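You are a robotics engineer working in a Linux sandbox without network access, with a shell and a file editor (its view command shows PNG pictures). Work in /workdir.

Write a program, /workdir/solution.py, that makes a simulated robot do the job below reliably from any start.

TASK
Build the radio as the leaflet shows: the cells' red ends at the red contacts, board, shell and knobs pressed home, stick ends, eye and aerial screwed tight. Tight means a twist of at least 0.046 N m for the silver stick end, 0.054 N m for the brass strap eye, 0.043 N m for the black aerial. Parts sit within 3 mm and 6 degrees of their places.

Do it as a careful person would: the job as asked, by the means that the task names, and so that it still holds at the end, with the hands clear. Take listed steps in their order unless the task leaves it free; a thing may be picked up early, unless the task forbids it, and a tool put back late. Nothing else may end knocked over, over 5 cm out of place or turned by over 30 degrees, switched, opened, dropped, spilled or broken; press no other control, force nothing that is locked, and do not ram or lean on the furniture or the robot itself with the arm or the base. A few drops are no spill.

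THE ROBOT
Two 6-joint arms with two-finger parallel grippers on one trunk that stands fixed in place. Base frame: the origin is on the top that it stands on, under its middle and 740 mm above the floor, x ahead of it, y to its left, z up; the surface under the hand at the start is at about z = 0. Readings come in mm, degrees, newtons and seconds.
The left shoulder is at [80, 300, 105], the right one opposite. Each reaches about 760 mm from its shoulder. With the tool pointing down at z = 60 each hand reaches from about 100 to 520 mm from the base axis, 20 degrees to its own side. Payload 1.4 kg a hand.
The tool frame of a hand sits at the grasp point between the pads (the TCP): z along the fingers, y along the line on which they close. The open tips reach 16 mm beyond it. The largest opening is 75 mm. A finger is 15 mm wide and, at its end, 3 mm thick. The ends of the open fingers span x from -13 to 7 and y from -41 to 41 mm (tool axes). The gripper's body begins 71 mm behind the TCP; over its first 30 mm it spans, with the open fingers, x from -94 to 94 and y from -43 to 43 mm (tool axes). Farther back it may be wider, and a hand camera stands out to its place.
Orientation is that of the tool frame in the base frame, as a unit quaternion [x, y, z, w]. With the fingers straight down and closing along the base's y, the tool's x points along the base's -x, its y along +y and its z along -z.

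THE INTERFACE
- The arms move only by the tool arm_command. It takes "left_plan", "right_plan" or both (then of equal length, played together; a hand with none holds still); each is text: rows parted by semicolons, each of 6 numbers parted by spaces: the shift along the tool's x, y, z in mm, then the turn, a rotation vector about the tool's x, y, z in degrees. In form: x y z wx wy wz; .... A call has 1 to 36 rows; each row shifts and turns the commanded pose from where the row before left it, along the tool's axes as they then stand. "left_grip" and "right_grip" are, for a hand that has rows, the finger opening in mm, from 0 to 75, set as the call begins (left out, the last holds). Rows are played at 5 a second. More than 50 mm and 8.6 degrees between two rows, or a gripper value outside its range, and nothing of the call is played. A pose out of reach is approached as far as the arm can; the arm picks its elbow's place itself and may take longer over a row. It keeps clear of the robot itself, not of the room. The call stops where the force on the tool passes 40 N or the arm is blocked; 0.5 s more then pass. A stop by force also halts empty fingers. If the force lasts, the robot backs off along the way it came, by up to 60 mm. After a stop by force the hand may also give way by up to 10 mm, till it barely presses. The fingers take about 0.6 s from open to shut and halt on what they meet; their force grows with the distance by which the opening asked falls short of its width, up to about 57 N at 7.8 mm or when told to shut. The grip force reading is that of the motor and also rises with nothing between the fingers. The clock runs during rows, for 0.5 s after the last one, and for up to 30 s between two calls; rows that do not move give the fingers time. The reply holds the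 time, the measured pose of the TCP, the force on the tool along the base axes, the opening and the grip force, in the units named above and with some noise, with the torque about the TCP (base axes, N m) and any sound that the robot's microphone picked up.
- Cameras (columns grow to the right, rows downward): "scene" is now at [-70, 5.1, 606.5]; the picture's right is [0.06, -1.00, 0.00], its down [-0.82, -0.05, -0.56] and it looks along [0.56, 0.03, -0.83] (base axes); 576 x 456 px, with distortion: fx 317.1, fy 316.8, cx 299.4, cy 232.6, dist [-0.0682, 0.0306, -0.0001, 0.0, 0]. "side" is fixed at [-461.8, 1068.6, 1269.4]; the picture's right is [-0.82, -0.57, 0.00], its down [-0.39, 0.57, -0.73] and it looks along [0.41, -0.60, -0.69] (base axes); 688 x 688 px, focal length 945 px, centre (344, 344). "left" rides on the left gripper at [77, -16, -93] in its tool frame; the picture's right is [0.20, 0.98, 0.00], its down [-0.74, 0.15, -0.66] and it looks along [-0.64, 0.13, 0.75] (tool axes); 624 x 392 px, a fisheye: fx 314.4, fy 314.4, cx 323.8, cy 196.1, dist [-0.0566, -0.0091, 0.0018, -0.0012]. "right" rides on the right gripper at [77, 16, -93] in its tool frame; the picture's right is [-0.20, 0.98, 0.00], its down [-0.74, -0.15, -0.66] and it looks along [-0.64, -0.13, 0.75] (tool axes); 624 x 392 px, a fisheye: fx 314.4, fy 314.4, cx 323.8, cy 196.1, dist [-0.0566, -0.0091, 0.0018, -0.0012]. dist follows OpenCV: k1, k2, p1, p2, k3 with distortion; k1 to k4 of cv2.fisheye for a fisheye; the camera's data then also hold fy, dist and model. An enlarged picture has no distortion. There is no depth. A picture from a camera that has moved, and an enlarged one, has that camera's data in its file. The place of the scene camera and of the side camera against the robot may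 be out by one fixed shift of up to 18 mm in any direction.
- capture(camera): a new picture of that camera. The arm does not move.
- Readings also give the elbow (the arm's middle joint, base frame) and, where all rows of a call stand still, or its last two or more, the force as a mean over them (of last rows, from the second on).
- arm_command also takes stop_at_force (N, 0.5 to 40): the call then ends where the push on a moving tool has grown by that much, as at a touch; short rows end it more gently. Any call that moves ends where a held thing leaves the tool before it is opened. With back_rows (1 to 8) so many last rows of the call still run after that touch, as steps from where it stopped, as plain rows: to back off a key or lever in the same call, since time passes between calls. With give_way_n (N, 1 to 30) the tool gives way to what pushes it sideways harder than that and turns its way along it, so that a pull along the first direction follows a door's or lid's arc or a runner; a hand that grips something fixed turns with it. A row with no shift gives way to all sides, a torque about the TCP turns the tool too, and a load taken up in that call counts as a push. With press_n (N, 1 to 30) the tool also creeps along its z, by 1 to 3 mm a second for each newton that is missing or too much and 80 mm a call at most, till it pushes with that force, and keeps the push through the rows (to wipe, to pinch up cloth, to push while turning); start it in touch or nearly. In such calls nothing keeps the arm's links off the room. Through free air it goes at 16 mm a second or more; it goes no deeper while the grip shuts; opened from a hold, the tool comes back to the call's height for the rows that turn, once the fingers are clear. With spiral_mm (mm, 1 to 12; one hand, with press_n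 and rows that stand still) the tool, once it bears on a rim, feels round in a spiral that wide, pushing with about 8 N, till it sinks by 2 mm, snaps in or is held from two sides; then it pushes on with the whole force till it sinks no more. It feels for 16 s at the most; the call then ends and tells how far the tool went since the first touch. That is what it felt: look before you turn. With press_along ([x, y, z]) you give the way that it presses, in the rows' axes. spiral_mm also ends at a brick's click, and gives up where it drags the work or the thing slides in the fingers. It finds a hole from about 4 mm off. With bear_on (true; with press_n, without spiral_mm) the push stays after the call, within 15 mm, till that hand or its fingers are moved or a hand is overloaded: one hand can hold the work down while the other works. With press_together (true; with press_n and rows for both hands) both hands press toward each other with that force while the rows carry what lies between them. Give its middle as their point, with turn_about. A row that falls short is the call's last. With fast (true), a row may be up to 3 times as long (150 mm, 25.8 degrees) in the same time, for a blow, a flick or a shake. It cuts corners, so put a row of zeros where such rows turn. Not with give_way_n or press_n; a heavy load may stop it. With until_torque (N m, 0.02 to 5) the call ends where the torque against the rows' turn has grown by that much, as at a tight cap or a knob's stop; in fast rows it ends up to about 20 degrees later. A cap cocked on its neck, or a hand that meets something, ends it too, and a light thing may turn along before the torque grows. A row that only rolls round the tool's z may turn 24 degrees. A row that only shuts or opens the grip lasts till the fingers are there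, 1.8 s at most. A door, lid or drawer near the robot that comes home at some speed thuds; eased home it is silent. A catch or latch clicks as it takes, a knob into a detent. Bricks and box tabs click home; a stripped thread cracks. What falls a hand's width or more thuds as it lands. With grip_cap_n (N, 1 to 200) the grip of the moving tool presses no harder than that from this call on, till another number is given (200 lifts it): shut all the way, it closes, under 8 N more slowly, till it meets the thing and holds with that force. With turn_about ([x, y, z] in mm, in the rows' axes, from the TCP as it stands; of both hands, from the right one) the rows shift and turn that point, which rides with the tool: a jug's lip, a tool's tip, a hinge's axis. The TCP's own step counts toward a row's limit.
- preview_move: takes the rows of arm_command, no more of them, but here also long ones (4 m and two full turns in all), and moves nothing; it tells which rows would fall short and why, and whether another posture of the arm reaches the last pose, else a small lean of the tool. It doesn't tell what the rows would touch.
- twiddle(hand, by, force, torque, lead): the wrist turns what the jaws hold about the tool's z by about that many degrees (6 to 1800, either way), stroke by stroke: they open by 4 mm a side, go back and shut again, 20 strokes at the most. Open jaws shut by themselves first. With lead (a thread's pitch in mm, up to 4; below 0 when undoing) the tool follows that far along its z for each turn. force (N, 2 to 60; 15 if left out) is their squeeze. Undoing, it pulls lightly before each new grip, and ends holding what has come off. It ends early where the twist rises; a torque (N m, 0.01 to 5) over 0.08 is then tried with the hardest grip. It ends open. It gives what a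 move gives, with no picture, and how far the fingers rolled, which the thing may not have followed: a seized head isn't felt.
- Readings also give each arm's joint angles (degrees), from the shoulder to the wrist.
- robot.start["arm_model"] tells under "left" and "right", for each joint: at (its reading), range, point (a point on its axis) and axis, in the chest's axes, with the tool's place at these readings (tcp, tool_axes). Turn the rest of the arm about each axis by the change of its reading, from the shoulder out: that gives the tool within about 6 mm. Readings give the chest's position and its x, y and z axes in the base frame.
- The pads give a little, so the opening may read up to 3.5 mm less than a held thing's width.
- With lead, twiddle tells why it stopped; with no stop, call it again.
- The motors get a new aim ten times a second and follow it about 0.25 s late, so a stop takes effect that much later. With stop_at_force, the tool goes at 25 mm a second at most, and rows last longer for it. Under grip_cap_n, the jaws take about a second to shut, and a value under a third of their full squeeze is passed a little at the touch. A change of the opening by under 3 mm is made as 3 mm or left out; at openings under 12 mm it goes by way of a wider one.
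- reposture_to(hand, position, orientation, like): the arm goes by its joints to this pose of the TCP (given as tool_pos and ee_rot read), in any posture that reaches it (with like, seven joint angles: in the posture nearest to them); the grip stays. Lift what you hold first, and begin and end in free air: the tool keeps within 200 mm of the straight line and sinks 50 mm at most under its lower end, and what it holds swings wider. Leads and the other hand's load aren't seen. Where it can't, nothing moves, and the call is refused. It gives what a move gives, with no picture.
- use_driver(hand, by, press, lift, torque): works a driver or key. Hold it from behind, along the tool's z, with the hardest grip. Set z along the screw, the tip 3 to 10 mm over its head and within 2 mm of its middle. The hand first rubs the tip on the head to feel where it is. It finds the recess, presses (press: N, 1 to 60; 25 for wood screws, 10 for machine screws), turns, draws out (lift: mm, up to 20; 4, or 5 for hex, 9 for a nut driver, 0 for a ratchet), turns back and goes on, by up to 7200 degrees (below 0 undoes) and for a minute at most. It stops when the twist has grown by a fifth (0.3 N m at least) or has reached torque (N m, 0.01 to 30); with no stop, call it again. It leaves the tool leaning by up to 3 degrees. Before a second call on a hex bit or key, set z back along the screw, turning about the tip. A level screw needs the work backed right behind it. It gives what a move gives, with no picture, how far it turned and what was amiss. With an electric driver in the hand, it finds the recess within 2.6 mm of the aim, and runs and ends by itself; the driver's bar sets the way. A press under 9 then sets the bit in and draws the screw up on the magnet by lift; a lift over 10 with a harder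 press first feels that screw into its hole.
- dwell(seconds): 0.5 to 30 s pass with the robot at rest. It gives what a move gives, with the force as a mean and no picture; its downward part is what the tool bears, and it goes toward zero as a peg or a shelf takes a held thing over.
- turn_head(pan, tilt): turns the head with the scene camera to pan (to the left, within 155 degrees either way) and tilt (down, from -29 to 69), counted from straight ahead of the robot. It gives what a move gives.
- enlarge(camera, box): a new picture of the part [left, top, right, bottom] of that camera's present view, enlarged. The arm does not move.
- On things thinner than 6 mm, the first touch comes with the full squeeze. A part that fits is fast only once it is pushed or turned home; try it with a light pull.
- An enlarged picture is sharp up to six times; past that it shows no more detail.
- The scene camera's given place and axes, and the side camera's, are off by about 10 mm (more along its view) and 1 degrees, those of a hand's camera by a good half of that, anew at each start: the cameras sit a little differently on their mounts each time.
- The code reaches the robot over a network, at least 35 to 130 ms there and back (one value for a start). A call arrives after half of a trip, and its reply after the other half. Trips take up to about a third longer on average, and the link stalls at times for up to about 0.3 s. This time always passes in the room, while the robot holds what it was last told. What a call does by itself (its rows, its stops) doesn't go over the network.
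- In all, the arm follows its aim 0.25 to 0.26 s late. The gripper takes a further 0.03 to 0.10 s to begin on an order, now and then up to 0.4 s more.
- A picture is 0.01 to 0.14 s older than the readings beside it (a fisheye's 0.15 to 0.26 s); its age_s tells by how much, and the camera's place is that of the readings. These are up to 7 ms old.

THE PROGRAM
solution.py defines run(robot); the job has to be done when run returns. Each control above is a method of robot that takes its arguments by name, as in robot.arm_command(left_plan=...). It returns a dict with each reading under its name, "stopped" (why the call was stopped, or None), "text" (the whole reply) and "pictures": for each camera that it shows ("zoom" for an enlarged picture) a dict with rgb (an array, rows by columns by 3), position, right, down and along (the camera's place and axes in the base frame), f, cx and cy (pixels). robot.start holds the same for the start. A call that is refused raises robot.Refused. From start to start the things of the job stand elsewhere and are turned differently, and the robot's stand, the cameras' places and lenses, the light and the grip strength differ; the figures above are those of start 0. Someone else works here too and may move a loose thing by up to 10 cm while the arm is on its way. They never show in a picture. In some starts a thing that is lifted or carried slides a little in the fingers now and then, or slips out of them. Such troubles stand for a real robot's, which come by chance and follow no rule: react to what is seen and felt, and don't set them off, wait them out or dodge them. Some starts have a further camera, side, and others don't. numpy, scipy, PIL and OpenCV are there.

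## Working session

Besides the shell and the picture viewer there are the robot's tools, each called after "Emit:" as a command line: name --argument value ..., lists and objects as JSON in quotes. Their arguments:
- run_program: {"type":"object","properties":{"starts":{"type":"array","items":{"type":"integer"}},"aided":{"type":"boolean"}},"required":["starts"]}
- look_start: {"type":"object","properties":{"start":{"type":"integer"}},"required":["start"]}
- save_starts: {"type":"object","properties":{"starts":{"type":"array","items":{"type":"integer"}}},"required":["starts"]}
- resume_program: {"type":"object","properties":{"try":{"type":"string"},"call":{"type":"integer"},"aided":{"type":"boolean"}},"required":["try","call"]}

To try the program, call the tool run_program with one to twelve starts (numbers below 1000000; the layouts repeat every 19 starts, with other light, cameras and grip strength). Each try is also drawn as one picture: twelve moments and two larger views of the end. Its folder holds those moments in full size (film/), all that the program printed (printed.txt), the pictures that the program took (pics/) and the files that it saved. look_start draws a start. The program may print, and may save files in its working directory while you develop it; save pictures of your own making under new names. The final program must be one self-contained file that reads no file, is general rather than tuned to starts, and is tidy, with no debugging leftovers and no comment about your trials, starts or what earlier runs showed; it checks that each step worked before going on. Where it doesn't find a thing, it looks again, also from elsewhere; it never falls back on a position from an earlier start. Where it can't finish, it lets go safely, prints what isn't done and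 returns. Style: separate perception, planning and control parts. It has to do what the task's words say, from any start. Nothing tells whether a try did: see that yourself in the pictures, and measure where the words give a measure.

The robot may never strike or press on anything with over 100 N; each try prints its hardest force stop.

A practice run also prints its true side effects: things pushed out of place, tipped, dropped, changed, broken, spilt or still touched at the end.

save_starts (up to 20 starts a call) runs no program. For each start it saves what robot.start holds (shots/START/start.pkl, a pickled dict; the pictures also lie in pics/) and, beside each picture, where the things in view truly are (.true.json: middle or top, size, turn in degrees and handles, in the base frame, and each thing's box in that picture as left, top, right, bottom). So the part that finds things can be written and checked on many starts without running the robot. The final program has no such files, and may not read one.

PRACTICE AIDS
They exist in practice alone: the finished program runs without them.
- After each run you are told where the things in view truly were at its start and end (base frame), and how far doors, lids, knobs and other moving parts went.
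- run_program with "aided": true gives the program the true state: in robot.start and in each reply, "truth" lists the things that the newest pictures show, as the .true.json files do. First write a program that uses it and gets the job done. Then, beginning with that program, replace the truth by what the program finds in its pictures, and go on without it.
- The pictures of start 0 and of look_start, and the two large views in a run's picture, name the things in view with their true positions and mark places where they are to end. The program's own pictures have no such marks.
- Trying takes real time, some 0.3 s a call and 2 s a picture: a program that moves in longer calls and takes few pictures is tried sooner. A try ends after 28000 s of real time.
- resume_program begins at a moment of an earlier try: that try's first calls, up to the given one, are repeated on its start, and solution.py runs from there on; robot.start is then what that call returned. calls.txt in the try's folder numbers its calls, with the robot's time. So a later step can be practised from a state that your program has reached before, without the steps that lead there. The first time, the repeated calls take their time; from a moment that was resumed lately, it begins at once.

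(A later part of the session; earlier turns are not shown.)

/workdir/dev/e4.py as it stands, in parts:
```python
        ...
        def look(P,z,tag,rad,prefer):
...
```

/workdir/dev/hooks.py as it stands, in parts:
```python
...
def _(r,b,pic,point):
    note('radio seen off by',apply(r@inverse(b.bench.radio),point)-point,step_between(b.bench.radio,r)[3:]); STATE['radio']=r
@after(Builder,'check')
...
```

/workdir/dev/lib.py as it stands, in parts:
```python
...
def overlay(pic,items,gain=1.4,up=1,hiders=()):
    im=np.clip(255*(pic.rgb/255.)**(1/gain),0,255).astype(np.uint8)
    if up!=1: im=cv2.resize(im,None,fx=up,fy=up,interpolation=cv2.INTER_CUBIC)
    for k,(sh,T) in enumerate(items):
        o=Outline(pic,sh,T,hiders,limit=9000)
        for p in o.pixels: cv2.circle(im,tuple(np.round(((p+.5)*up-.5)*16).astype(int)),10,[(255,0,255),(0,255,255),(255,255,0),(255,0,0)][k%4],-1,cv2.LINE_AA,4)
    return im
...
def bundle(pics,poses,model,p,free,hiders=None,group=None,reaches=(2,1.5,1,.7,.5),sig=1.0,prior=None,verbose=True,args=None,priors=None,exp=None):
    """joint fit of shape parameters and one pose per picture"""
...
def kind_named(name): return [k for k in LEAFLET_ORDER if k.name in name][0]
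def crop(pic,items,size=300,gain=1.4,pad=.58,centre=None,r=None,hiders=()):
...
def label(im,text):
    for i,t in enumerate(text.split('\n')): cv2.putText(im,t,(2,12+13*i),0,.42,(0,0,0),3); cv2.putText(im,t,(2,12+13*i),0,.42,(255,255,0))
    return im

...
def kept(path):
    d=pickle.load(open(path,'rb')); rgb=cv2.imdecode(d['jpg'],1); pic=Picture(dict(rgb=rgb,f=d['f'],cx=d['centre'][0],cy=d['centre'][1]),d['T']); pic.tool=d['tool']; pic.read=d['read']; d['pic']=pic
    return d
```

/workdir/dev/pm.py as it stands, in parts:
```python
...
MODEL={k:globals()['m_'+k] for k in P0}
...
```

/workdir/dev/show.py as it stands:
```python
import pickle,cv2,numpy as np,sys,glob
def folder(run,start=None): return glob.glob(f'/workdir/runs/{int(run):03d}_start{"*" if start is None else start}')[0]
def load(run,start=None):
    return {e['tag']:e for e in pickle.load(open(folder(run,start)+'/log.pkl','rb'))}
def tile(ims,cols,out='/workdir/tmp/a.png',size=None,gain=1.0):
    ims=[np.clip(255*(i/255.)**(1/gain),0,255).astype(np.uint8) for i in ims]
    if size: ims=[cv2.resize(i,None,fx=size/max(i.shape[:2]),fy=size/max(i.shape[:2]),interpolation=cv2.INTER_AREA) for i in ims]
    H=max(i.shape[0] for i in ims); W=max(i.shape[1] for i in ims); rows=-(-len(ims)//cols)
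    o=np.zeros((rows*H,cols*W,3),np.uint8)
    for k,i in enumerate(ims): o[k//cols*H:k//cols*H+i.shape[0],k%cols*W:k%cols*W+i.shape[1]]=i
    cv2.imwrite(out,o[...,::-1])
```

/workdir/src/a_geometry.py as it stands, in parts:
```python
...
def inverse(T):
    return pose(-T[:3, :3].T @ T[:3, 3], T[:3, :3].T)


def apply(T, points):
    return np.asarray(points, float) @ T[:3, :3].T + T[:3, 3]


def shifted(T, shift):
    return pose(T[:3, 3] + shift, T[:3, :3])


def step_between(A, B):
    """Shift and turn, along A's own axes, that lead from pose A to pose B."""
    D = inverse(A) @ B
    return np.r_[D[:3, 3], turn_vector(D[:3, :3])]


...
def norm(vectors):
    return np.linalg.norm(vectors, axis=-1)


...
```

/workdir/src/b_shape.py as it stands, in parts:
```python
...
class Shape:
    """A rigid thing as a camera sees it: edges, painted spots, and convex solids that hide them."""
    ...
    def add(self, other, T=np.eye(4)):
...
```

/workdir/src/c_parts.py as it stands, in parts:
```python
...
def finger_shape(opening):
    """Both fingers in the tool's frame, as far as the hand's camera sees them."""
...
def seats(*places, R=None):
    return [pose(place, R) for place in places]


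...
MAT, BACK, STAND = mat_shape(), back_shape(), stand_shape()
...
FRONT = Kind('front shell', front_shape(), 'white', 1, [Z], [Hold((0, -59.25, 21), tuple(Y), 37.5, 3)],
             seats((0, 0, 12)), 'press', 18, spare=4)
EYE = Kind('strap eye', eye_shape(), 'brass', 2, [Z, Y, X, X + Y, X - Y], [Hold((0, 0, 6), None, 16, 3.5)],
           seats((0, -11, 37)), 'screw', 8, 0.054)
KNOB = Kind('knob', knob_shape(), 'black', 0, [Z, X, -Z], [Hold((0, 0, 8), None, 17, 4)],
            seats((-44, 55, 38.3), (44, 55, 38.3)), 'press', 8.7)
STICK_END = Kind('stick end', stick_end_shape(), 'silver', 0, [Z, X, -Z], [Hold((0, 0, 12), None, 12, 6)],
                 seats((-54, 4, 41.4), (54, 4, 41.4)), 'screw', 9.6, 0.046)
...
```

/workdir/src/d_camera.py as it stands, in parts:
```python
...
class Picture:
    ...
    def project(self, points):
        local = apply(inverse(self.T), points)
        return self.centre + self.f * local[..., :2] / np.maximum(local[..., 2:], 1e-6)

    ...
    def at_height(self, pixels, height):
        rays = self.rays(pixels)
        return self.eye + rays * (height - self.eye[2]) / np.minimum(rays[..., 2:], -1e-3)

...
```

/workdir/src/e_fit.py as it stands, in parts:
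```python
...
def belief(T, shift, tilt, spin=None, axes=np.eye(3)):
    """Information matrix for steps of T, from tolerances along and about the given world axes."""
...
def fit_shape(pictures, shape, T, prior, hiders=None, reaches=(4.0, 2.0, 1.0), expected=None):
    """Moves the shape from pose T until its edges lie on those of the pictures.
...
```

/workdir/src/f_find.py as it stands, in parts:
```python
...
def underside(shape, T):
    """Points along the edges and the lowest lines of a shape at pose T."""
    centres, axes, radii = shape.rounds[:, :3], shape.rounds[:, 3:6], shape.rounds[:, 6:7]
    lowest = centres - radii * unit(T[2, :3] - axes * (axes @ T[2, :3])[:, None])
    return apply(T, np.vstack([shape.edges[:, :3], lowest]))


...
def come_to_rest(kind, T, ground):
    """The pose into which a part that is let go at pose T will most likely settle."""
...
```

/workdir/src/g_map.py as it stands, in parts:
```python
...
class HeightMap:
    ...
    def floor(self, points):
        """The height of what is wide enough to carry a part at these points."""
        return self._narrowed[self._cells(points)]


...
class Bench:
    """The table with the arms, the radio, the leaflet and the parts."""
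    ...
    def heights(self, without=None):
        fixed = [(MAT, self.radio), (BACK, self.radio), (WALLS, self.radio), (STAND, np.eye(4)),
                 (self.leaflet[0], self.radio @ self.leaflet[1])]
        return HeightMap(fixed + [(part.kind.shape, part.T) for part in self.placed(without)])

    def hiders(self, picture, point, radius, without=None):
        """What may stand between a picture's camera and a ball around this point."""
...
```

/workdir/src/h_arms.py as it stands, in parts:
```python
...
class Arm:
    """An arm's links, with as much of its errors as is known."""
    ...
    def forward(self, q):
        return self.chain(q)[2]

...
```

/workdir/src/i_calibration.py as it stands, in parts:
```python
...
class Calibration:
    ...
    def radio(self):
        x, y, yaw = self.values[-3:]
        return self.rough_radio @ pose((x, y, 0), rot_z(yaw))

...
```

```bash
cd /workdir && export PYTHONPATH=$PYTHONPATH:/workdir/dev OMP_NUM_THREADS=1 OPENBLAS_NUM_THREADS=1; cat > tmp/c3.py <<'E'
from lib import *
import glob,collections
exec(open('/workdir/dev/pm.py').read())
def bench_of(d):
    b=Bench([Arm('left'),Arm('right')],d['radio'])
    for p,(n,T,s) in zip(b.parts,d['parts']): p.T,p.seat=T,s
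    return b
data=collections.defaultdict(list)
for f in sorted(glob.glob('/workdir/runs/01[48]_*/keep/*look.pkl')):
    d=kept(f)
    if d['T1'] is None: continue
    K=kind_named(d['kind']); b=bench_of(d); T=d['T1']; c=apply(T,K.middle)
    part=min([p for p in b.parts if p.kind is K and p.T is not None],key=lambda p:norm(apply(p.T,K.middle)-c))
    g=b.heights(without=part); R=come_to_rest(K,T,g)
    if norm(step_between(T,R)[3:])>4 or K is EYE and abs(T[2,2])<.5: continue
    pts=underside(K.shape,R); fl=g.floor(pts)
    if np.ptp(fl)>.5: continue
    pic=d['pic']; pic.hiders=[(finger_shape(round(2*max(d['widths'],key=lambda w:0))/2),d['tool'],-.4)]
    side=0 if norm(d['tool'][:3,3]-Arm('left').forward(d['read'])[:3,3])<40 else 1
    pic.hiders=[(finger_shape(round(2*d['widths'][side])/2),d['tool'],-.4)]
    hid=b.hiders(pic,c,K.radius,without=part)
    cen=apply(R,K.middle); R=shifted(R,pic.at_height(pic.project(c),cen[2])-cen)
    f1=fit_shape([pic],K.shape,R,belief(R,(5,5,.02),.05,10),[hid],(1.5,1,.7)); f2=fit_shape([pic],K.shape,f1.T,belief(R,(5,5,5),.05,10),[hid],(1,.7,.7))
    if f1.support<.4: continue
    data[K.name].append((pic,f1.T,hid,f2.T[2,3]-f1.T[2,3],f1.support,f2.support,round(T[2,2])))
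for k,v in data.items(): print(k,' '.join(f'{e[3]:+.1f}{"*" if not e[6] else ""}({e[4]:.2f}/{e[5]:.2f})' for e in v))
pickle.dump({k:[(e[0],e[1],[(h[0].solids,h[1],h[2]) for h in e[2]]) for e in v] for k,v in data.items()},open('/workdir/tmp/flat.pkl','wb')) if 0 else None
import sys
CUR=dict(cell=dict(L=65,r=9.1,c=.65,z=22.6,hr=4),knob=dict(r=8.5,h=16,c=1.2,rt=7.3,hr=3.3),end=dict(r=6.05,c0=.35,h=20,c=1.2,rt=4.78,hr=2.3),
 eye=dict(r=8,h=11.1,c=1.2,rt=6.75,hr=2.8,R=6.5,w=1.45,z=17),aerial=dict(r=7,h=11.2,r1=6.2,z2=38.5,r2=6,t=79,c=3.3,r3=4.2,r4=2.8),
 shell=dict(h=25,t=3,r=7.4,gx=54,gy=4,gz=25,gr=15.85,go=20.9,sx=73,sy=56,sr=4.5,px=44,py=55,pr=5,ay=55,ar=5.5,ey=-11,er=4.6,wy=-33,ww=45,wl=15))
for key,name,free in [('cell','cell','L r c z'),('knob','knob','r h c rt'),('end','stick end','r h c rt c0'),('eye','strap eye','r h c rt R w z'),('aerial','aerial','r h r1 r2 z2 t r3 r4'),('shell','front shell','h gz gr go gx gy sr pr ar er ww wl wy py ay sy ey')]:
    v=data[name]; print(name,len(v))
    bundle([e[0] for e in v],[e[1] for e in v],MODEL[key],CUR[key],free.split(),hiders=[e[2] for e in v],reaches=(1.5,1,.7,.5),sig=.7,priors=[belief(e[1],(3,3,.25),.15,5) for e in v])
E
python tmp/c3.py
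```

```text
main board +0.3(0.84/0.85) +0.7(0.86/0.88) +0.0(0.85/0.85) -0.2(0.83/0.83) -0.4(0.87/0.88) -0.3(0.86/0.87) -1.1(0.78/0.82) +0.1(0.86/0.86) -1.1(0.80/0.83) +0.2(0.81/0.81) +0.3(0.78/0.79)
cell -0.3*(0.93/0.94) -0.8*(0.88/0.92) -0.3*(0.92/0.92) -1.8*(0.77/0.89) -1.4*(0.80/0.89) -3.2*(0.70/0.91) -2.6*(0.71/0.92)
radio module -0.1(0.79/0.79) -0.2(0.78/0.79) +0.1(0.73/0.74) -0.1(0.77/0.77) +1.2(0.74/0.80) +0.3(0.75/0.75)
red gimbal -0.5(0.75/0.76) -1.6(0.70/0.76) -0.8(0.74/0.77)
blue gimbal +0.3(0.74/0.74) +1.4(0.72/0.78) +0.7(0.67/0.70)
switch +1.2(0.81/0.84) -0.3(0.77/0.77) -0.0(0.79/0.79) +1.5(0.77/0.80) -0.4(0.82/0.82)
front shell +1.0(0.75/0.82)
strap eye +0.4(0.75/0.74) +2.2(0.69/0.70)
knob -0.3(0.84/0.84) -1.1(0.83/0.82) -0.2(0.83/0.83) -0.9(0.73/0.73) +0.5(0.87/0.87) +0.3(0.77/0.78)
stick end +0.4*(0.74/0.74) +0.8*(0.82/0.83) -1.6*(0.65/0.66) +0.6(0.73/0.73) +0.9(0.72/0.73) +0.9*(0.74/0.77) +1.6*(0.69/0.75) +1.8*(0.66/0.72) +3.2(0.74/0.77) +3.4(0.77/0.80) +3.3(0.79/0.82) +3.6(0.77/0.81) -0.9*(0.66/0.68) +1.8*(0.70/0.81) +1.6(0.77/0.78) +1.4(0.71/0.73) -0.9*(0.66/0.70) -0.9*(0.76/0.76) +0.5*(0.72/0.73) +3.6(0.73/0.76)
aerial -1.1(0.85/0.72) +2.0(0.69/0.87) +1.4(0.71/0.85)
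display -0.1(0.86/0.87) +0.2(0.91/0.91)
cell 7
L=64.05(0.10)  r=9.06(0.02)  c=0.64(0.04)  z=22.45(0.08)
support [0.93 0.93 0.91 0.92 0.91 0.9  0.92]
knob 6
r=8.58(0.02)  h=15.72(0.14)  c=1.26(0.11)  rt=7.33(0.03)
support [0.84 0.82 0.84 0.73 0.87 0.78]
stick end 20
r=6.05(0.01)  h=19.86(0.06)  c=1.27(0.05)  rt=4.81(0.02)  c0=0.02(0.03)
support [0.7  0.77 0.66 0.76 0.75 0.74 0.72 0.66 0.78 0.81 0.83 0.81 0.67 0.77 0.8  0.75 0.67 0.81 0.73 0.79]
strap eye 2
r=8.07(0.04)  h=11.19(0.23)  c=1.24(0.19)  rt=6.78(0.05)  R=5.80(0.18)  w=1.29(0.05)  z=16.50(0.31)
support [0.77 0.72]
aerial 3
r=7.23(0.06)  h=10.99(0.22)  r1=6.39(0.09)  r2=6.17(0.06)  z2=38.33(0.68)  t=79.48(0.17)  r3=4.37(0.06)  r4=2.93(0.09)
support [0.88 0.92 0.89]
front shell 1
h=25.60(0.29)  gz=25.38(0.48)  gr=15.91(0.18)  go=20.49(0.16)  gx=53.86(0.17)  gy=4.66(0.32)  sr=4.15(0.32)  pr=4.24(0.32)  ar=4.79(0.42)  er=3.86(0.43)  ww=44.65(0.59)  wl=13.57(0.40)  wy=-33.33(0.26)  py=54.60(0.45)  ay=54.66(0.53)  sy=56.03(0.46)  ey=-11.16(0.52)
support [0.9]
```

```bash
cd /workdir && export PYTHONPATH=$PYTHONPATH:/workdir/dev; grep "radio seen" runs/018_start2/trace.txt runs/018_start8/trace.txt | awk '{n=$2+0} n>290' | sed 's/  */ /g; s/runs.018_//; s/.trace.txt//; s/radio seen off by//' | cut -c1-80 | paste - - | head -30; cat > tmp/c4.py <<'E'
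from lib import *
ims=[]
for f in ['018_start2/keep/0308_held','018_start2/keep/0333_held','018_start2/keep/0359_check','018_start8/keep/0370_held','018_start8/keep/0433_held','018_start8/keep/0522_held']:
    d=kept(f'/workdir/runs/{f}.pkl'); pic=d['pic']; s=Shape(1.5).add(BACK)
    for n,T,seat in d['parts']:
        if seat is not None: s.add(kind_named(n).shape,inverse(d['radio'])@T)
    ims.append(label(overlay(pic,[(s,d['radio'])],gain=1.1),f))
tile(ims,3,size=560)
E
python tmp/c4.py
```

```text
start2:[ 308 619.0]  [-0.85 -0.03 0.28] [ 0. 0.11 -0. ]	start2:[ 310 621.3]  [-0.12 0.74 0.02] [-0.11 0.07 0.23]
start2:[ 322 746.6]  [-1.47 -0.28 0.26] [-0.04 -0.02 -0.12]	start2:[ 331 765.7]  [-0.87 0.16 0.18] [-0.05 0.17 -0.16]
start2:[ 333 768.0]  [-0.62 1.52 -0.04] [0.1 0.1 0.11]	start2:[ 350 817.1]  [-0.64 -0.26 0.1 ] [ 0.1 -0.05 -0.11]
start2:[ 352 819.3]  [-0.86 -0.66 0.25] [ 0.02 -0.07 -0.1 ]	start2:[ 359 836.7]  [-0.12 -0.31 0.39] [ 0.24 0.06 -0.25]
start2:[ 400 927.5]  [-0.95 0.42 -0.19] [-0.25 -0.01 -0.16]	start2:[ 402 929.6]  [-0.7 -0.36 -0.06] [-0.32 0.08 -0.26]
start2:[ 415 1069.2]  [-0.72 0.77 0.53] [ 0.06 -0. -0.14]	start2:[ 450 1145.1]  [-0.48 0.44 -0.19] [-0. -0.25 -0.05]
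start2:[ 452 1147.2]  [-0.68 0.3 0.02] [-0.09 -0.25 -0.15]	start2:[ 466 1362.9]  [-1.16 0.76 0.63] [ 0.07 0.03 -0.15]
start2:[ 480 1392.5]  [-0.84 0.81 -0.29] [-0.04 0.1 0.11]	start2:[ 482 1394.7]  [-1.42 0.06 -0.35] [-0.18 0.16 -0.13]
start2:[ 493 1505.2]  [-0.7 1.51 -0.15] [0.12 0.03 0.17]	start8:[ 293 613.0]  [0. 0. 0.] [0. 0. 0.]
start8:[ 295 615.2]  [0. 0. 0.] [0. 0. 0.]	start8:[ 300 622.3]  [0. 0. 0.] [0. 0. 0.]
start8:[ 307 634.2]  [0. 0. 0.] [0. 0. 0.]	start8:[ 346 722.6]  [-0.51 -0.21 1.15] [0.19 0.07 0.18]
start8:[ 348 724.6]  [-0.86 -0.8 0.84] [0.15 0.11 0.01]	start8:[ 361 989.2]  [-0.83 0.23 1.22] [ 0.19 0.12 -0.03]
start8:[ 370 1007.5]  [-1.08 -1.08 1.41] [-0.01 0.12 0.02]	start8:[ 372 1009.9]  [-1. -1.23 1.41] [0.25 0.02 0. ]
start8:[ 380 1037.6]  [-0.9 0.28 2. ] [ 0.19 -0.06 0.37]	start8:[ 394 1064.8]  [ 0.15 -0.28 1.81] [ 0.32 -0.04 0.33]
start8:[ 396 1066.8]  [-0.26 -0.9 1.39] [0.21 0. 0.12]	start8:[ 403 1077.7]  [-0.73 -1.48 2.37] [ 0.72 -0.07 -0.16]
start8:[ 431 1140.9]  [-0.95 -0.8 1.44] [-0.18 0.12 0.03]	start8:[ 433 1143.0]  [-0.87 -1.2 1.55] [ 0.01 0.14 -0.06]
start8:[ 444 1308.2]  [-0.7 -0.33 1.51] [0.26 0.19 0.02]	start8:[ 495 1450.9]  [-0.18 -0.57 1.75] [-0.19 -0.14 -0.13]
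start8:[ 497 1452.9]  [-0.56 -0.91 1.46] [-0.23 -0.09 -0.24]	start8:[ 509 1503.5]  [-0.96 -0.6 0.98] [-0.03 0.15 0.01]
start8:[ 520 1521.7]  [-0.3 -0.15 1.1 ] [ 0.45 -0.05 0.27]	start8:[ 522 1523.8]  [-0.47 0.09 0.92] [ 0.45 -0.08 0.28]
start8:[ 532 1550.5]  [-0.47 -0.83 1.23] [0.43 0.13 0.37]	
```

View /workdir/tmp/a.png

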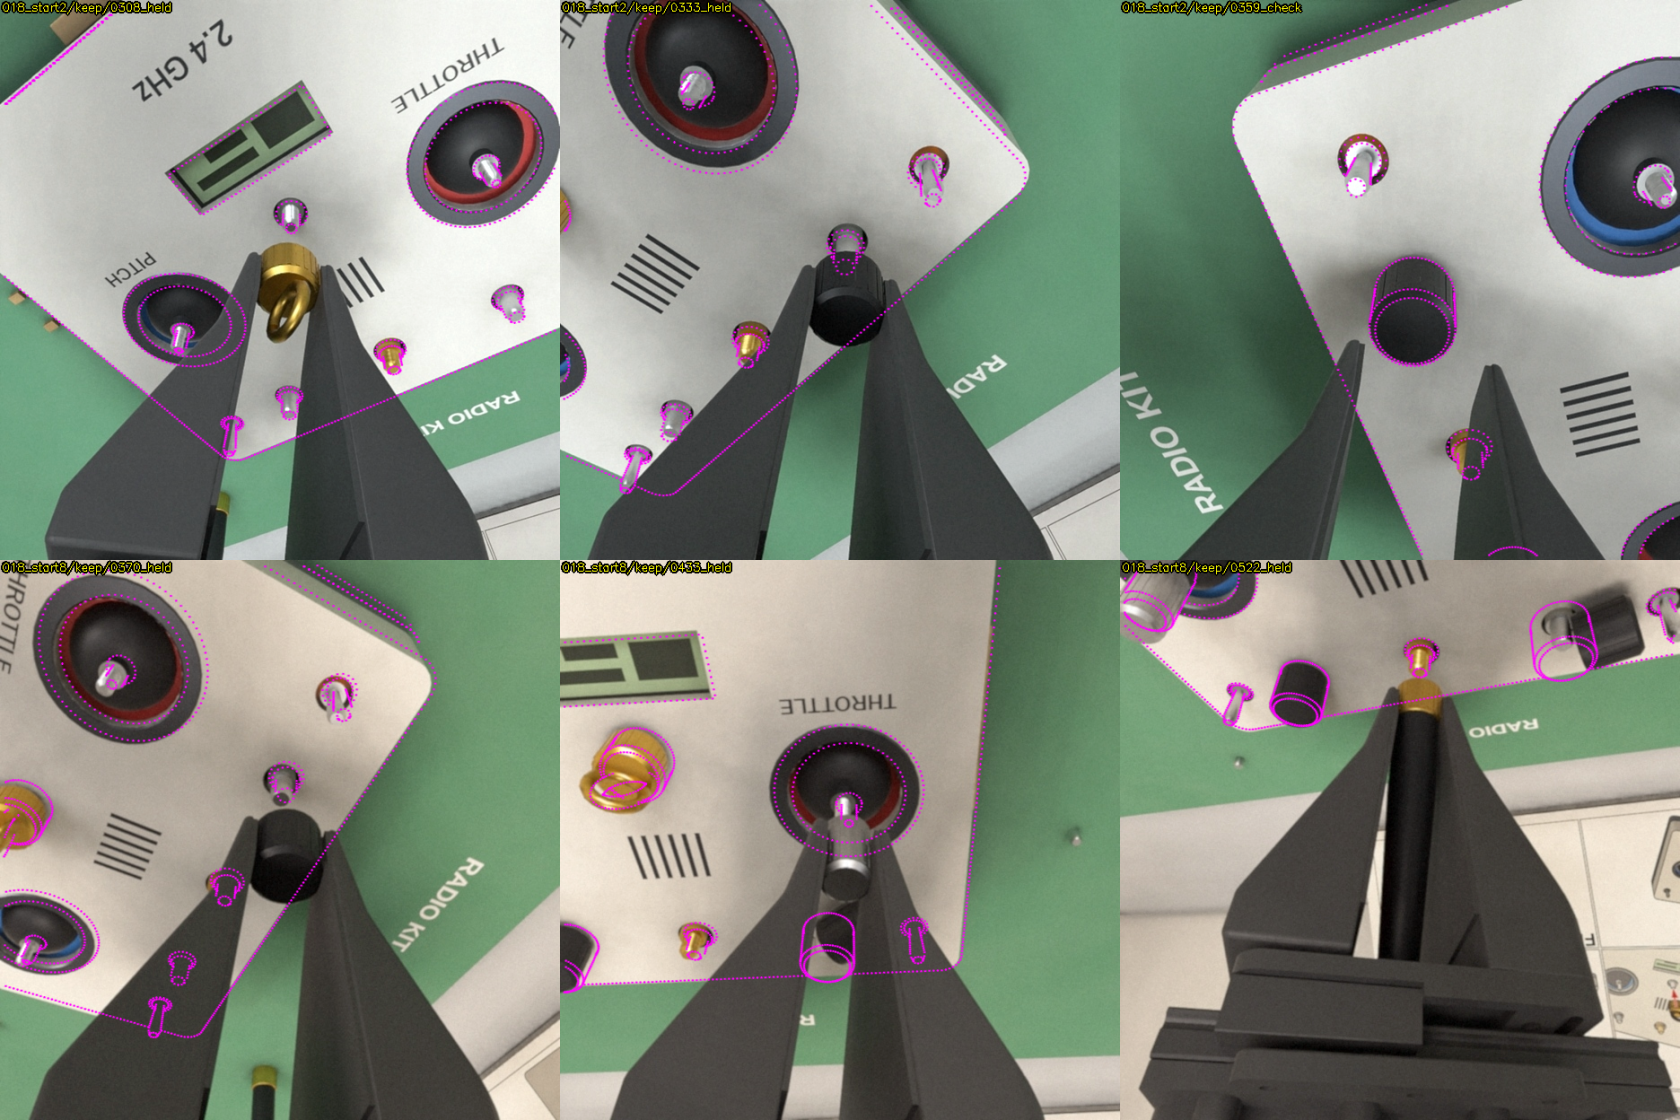

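```bash
cd /workdir && export PYTHONPATH=$PYTHONPATH:/workdir/dev OMP_NUM_THREADS=1 OPENBLAS_NUM_THREADS=1; cat >> dev/lib.py <<'E'
def bench_of(d):
    b=Bench([Arm('left'),Arm('right')],d['radio'])
    for p,(n,T,s) in zip(b.parts,d['parts']): p.T,p.seat=T,s
    return b
def kept_hand(f):
    d=kept(f); side=0 if norm(d['tool'][:3,3]-Arm('left').forward(d['read'])[:3,3])<40 else 1
    d['pic'].hiders=[(finger_shape(round(2*d['widths'][side])/2),d['tool'],-.4)]; d['bench']=bench_of(d); return d
E
cat > tmp/c5.py <<'E'
from lib import *
exec(open('/workdir/dev/pm.py').read())
pics=[];poses_=[];hid=[]
for f in sorted(glob.glob('/workdir/runs/018_start[28]/keep/*.pkl')):
    if not f.endswith(('held.pkl','check.pkl')): continue
    d=kept_hand(f); b=d['bench']; fr=[p for p in b.parts if p.kind is FRONT][0]
    if fr.seat is None or d['kind']=='front shell' or norm(d['T1'][:2,3]-b.radio[:2,3])>100: continue
    h=d['pic'].hiders+[(p.kind.shape,p.T,-1) for p in b.parts if p.seat is not None and p.kind in (EYE,KNOB,STICK_END)]+[(kind_named(d['kind']).shape,d['T1'],-1)]
    T=b.radio@FRONT.seats[0]; ft=fit_shape([d['pic']],FRONT.shape,T,belief(T,1.5,.3),[h],(3,1.5,.8))
    pics.append(d['pic']); poses_.append(ft.T); hid.append(h)
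print(len(pics))
P=dict(h=25,t=3,r=7.4,gx=54,gy=4,gz=25,gr=15.85,go=20.9,sx=73,sy=56,sr=4.5,px=44,py=55,pr=5,ay=55,ar=5.5,ey=-11,er=4.6,wy=-33,ww=45,wl=15)
p,ps=bundle(pics,poses_,MODEL['shell'],P,'r gz gr go gx gy sr pr ar er ww wl wy py ay sy ey px sx'.split(),hiders=hid,reaches=(1.5,1,.7,.5),sig=.7,priors=[belief(T,1.5,.3) for T in poses_])
ims=[]
for f in ['018_start17/keep/0179_check','018_start8/keep/0185_check']:
    d=kept_hand(f'/workdir/runs/{f}.pkl'); ims.append(crop(d['pic'],[],500,centre=apply(d['radio'],(-3,-60,14)),r=16))
for f in sorted(glob.glob('/workdir/runs/018_start*/keep/*look.pkl')):
    d=kept(f)
    if d['kind']=='cell' and len(ims)<6: ims.append(crop(d['pic'],[],500,centre=apply(d['T1'],(0,0,27)),r=16))
tile(ims,3)
E
python tmp/c5.py
```

```text
43
r=7.37(0.11)  gz=25.01(0.03)  gr=15.96(0.01)  go=20.79(0.01)  gx=53.98(0.01)  gy=4.01(0.03)  sr=4.79(0.02)  pr=5.30(0.03)  ar=5.78(0.03)  er=5.03(0.07)  ww=45.78(0.06)  wl=15.79(0.03)  wy=-32.96(0.03)  py=54.93(0.05)  ay=54.92(0.05)  sy=55.88(0.03)  ey=-10.99(0.10)  px=43.98(0.05)  sx=72.92(0.03)
support [0.91 0.9  0.86 0.9  0.91 0.92 0.88 0.91 0.95 0.92 0.93 0.95 0.94 0.9  0.91 0.93 0.95 0.94 0.94 0.93 0.96 0.84 0.87 0.88 0.93 0.88 0.9  0.94 0.86 0.87 0.94 0.89 0.89
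 0.92 0.9  0.89 0.88 0.91 0.9  0.91 0.88 0.89 0.98]
```

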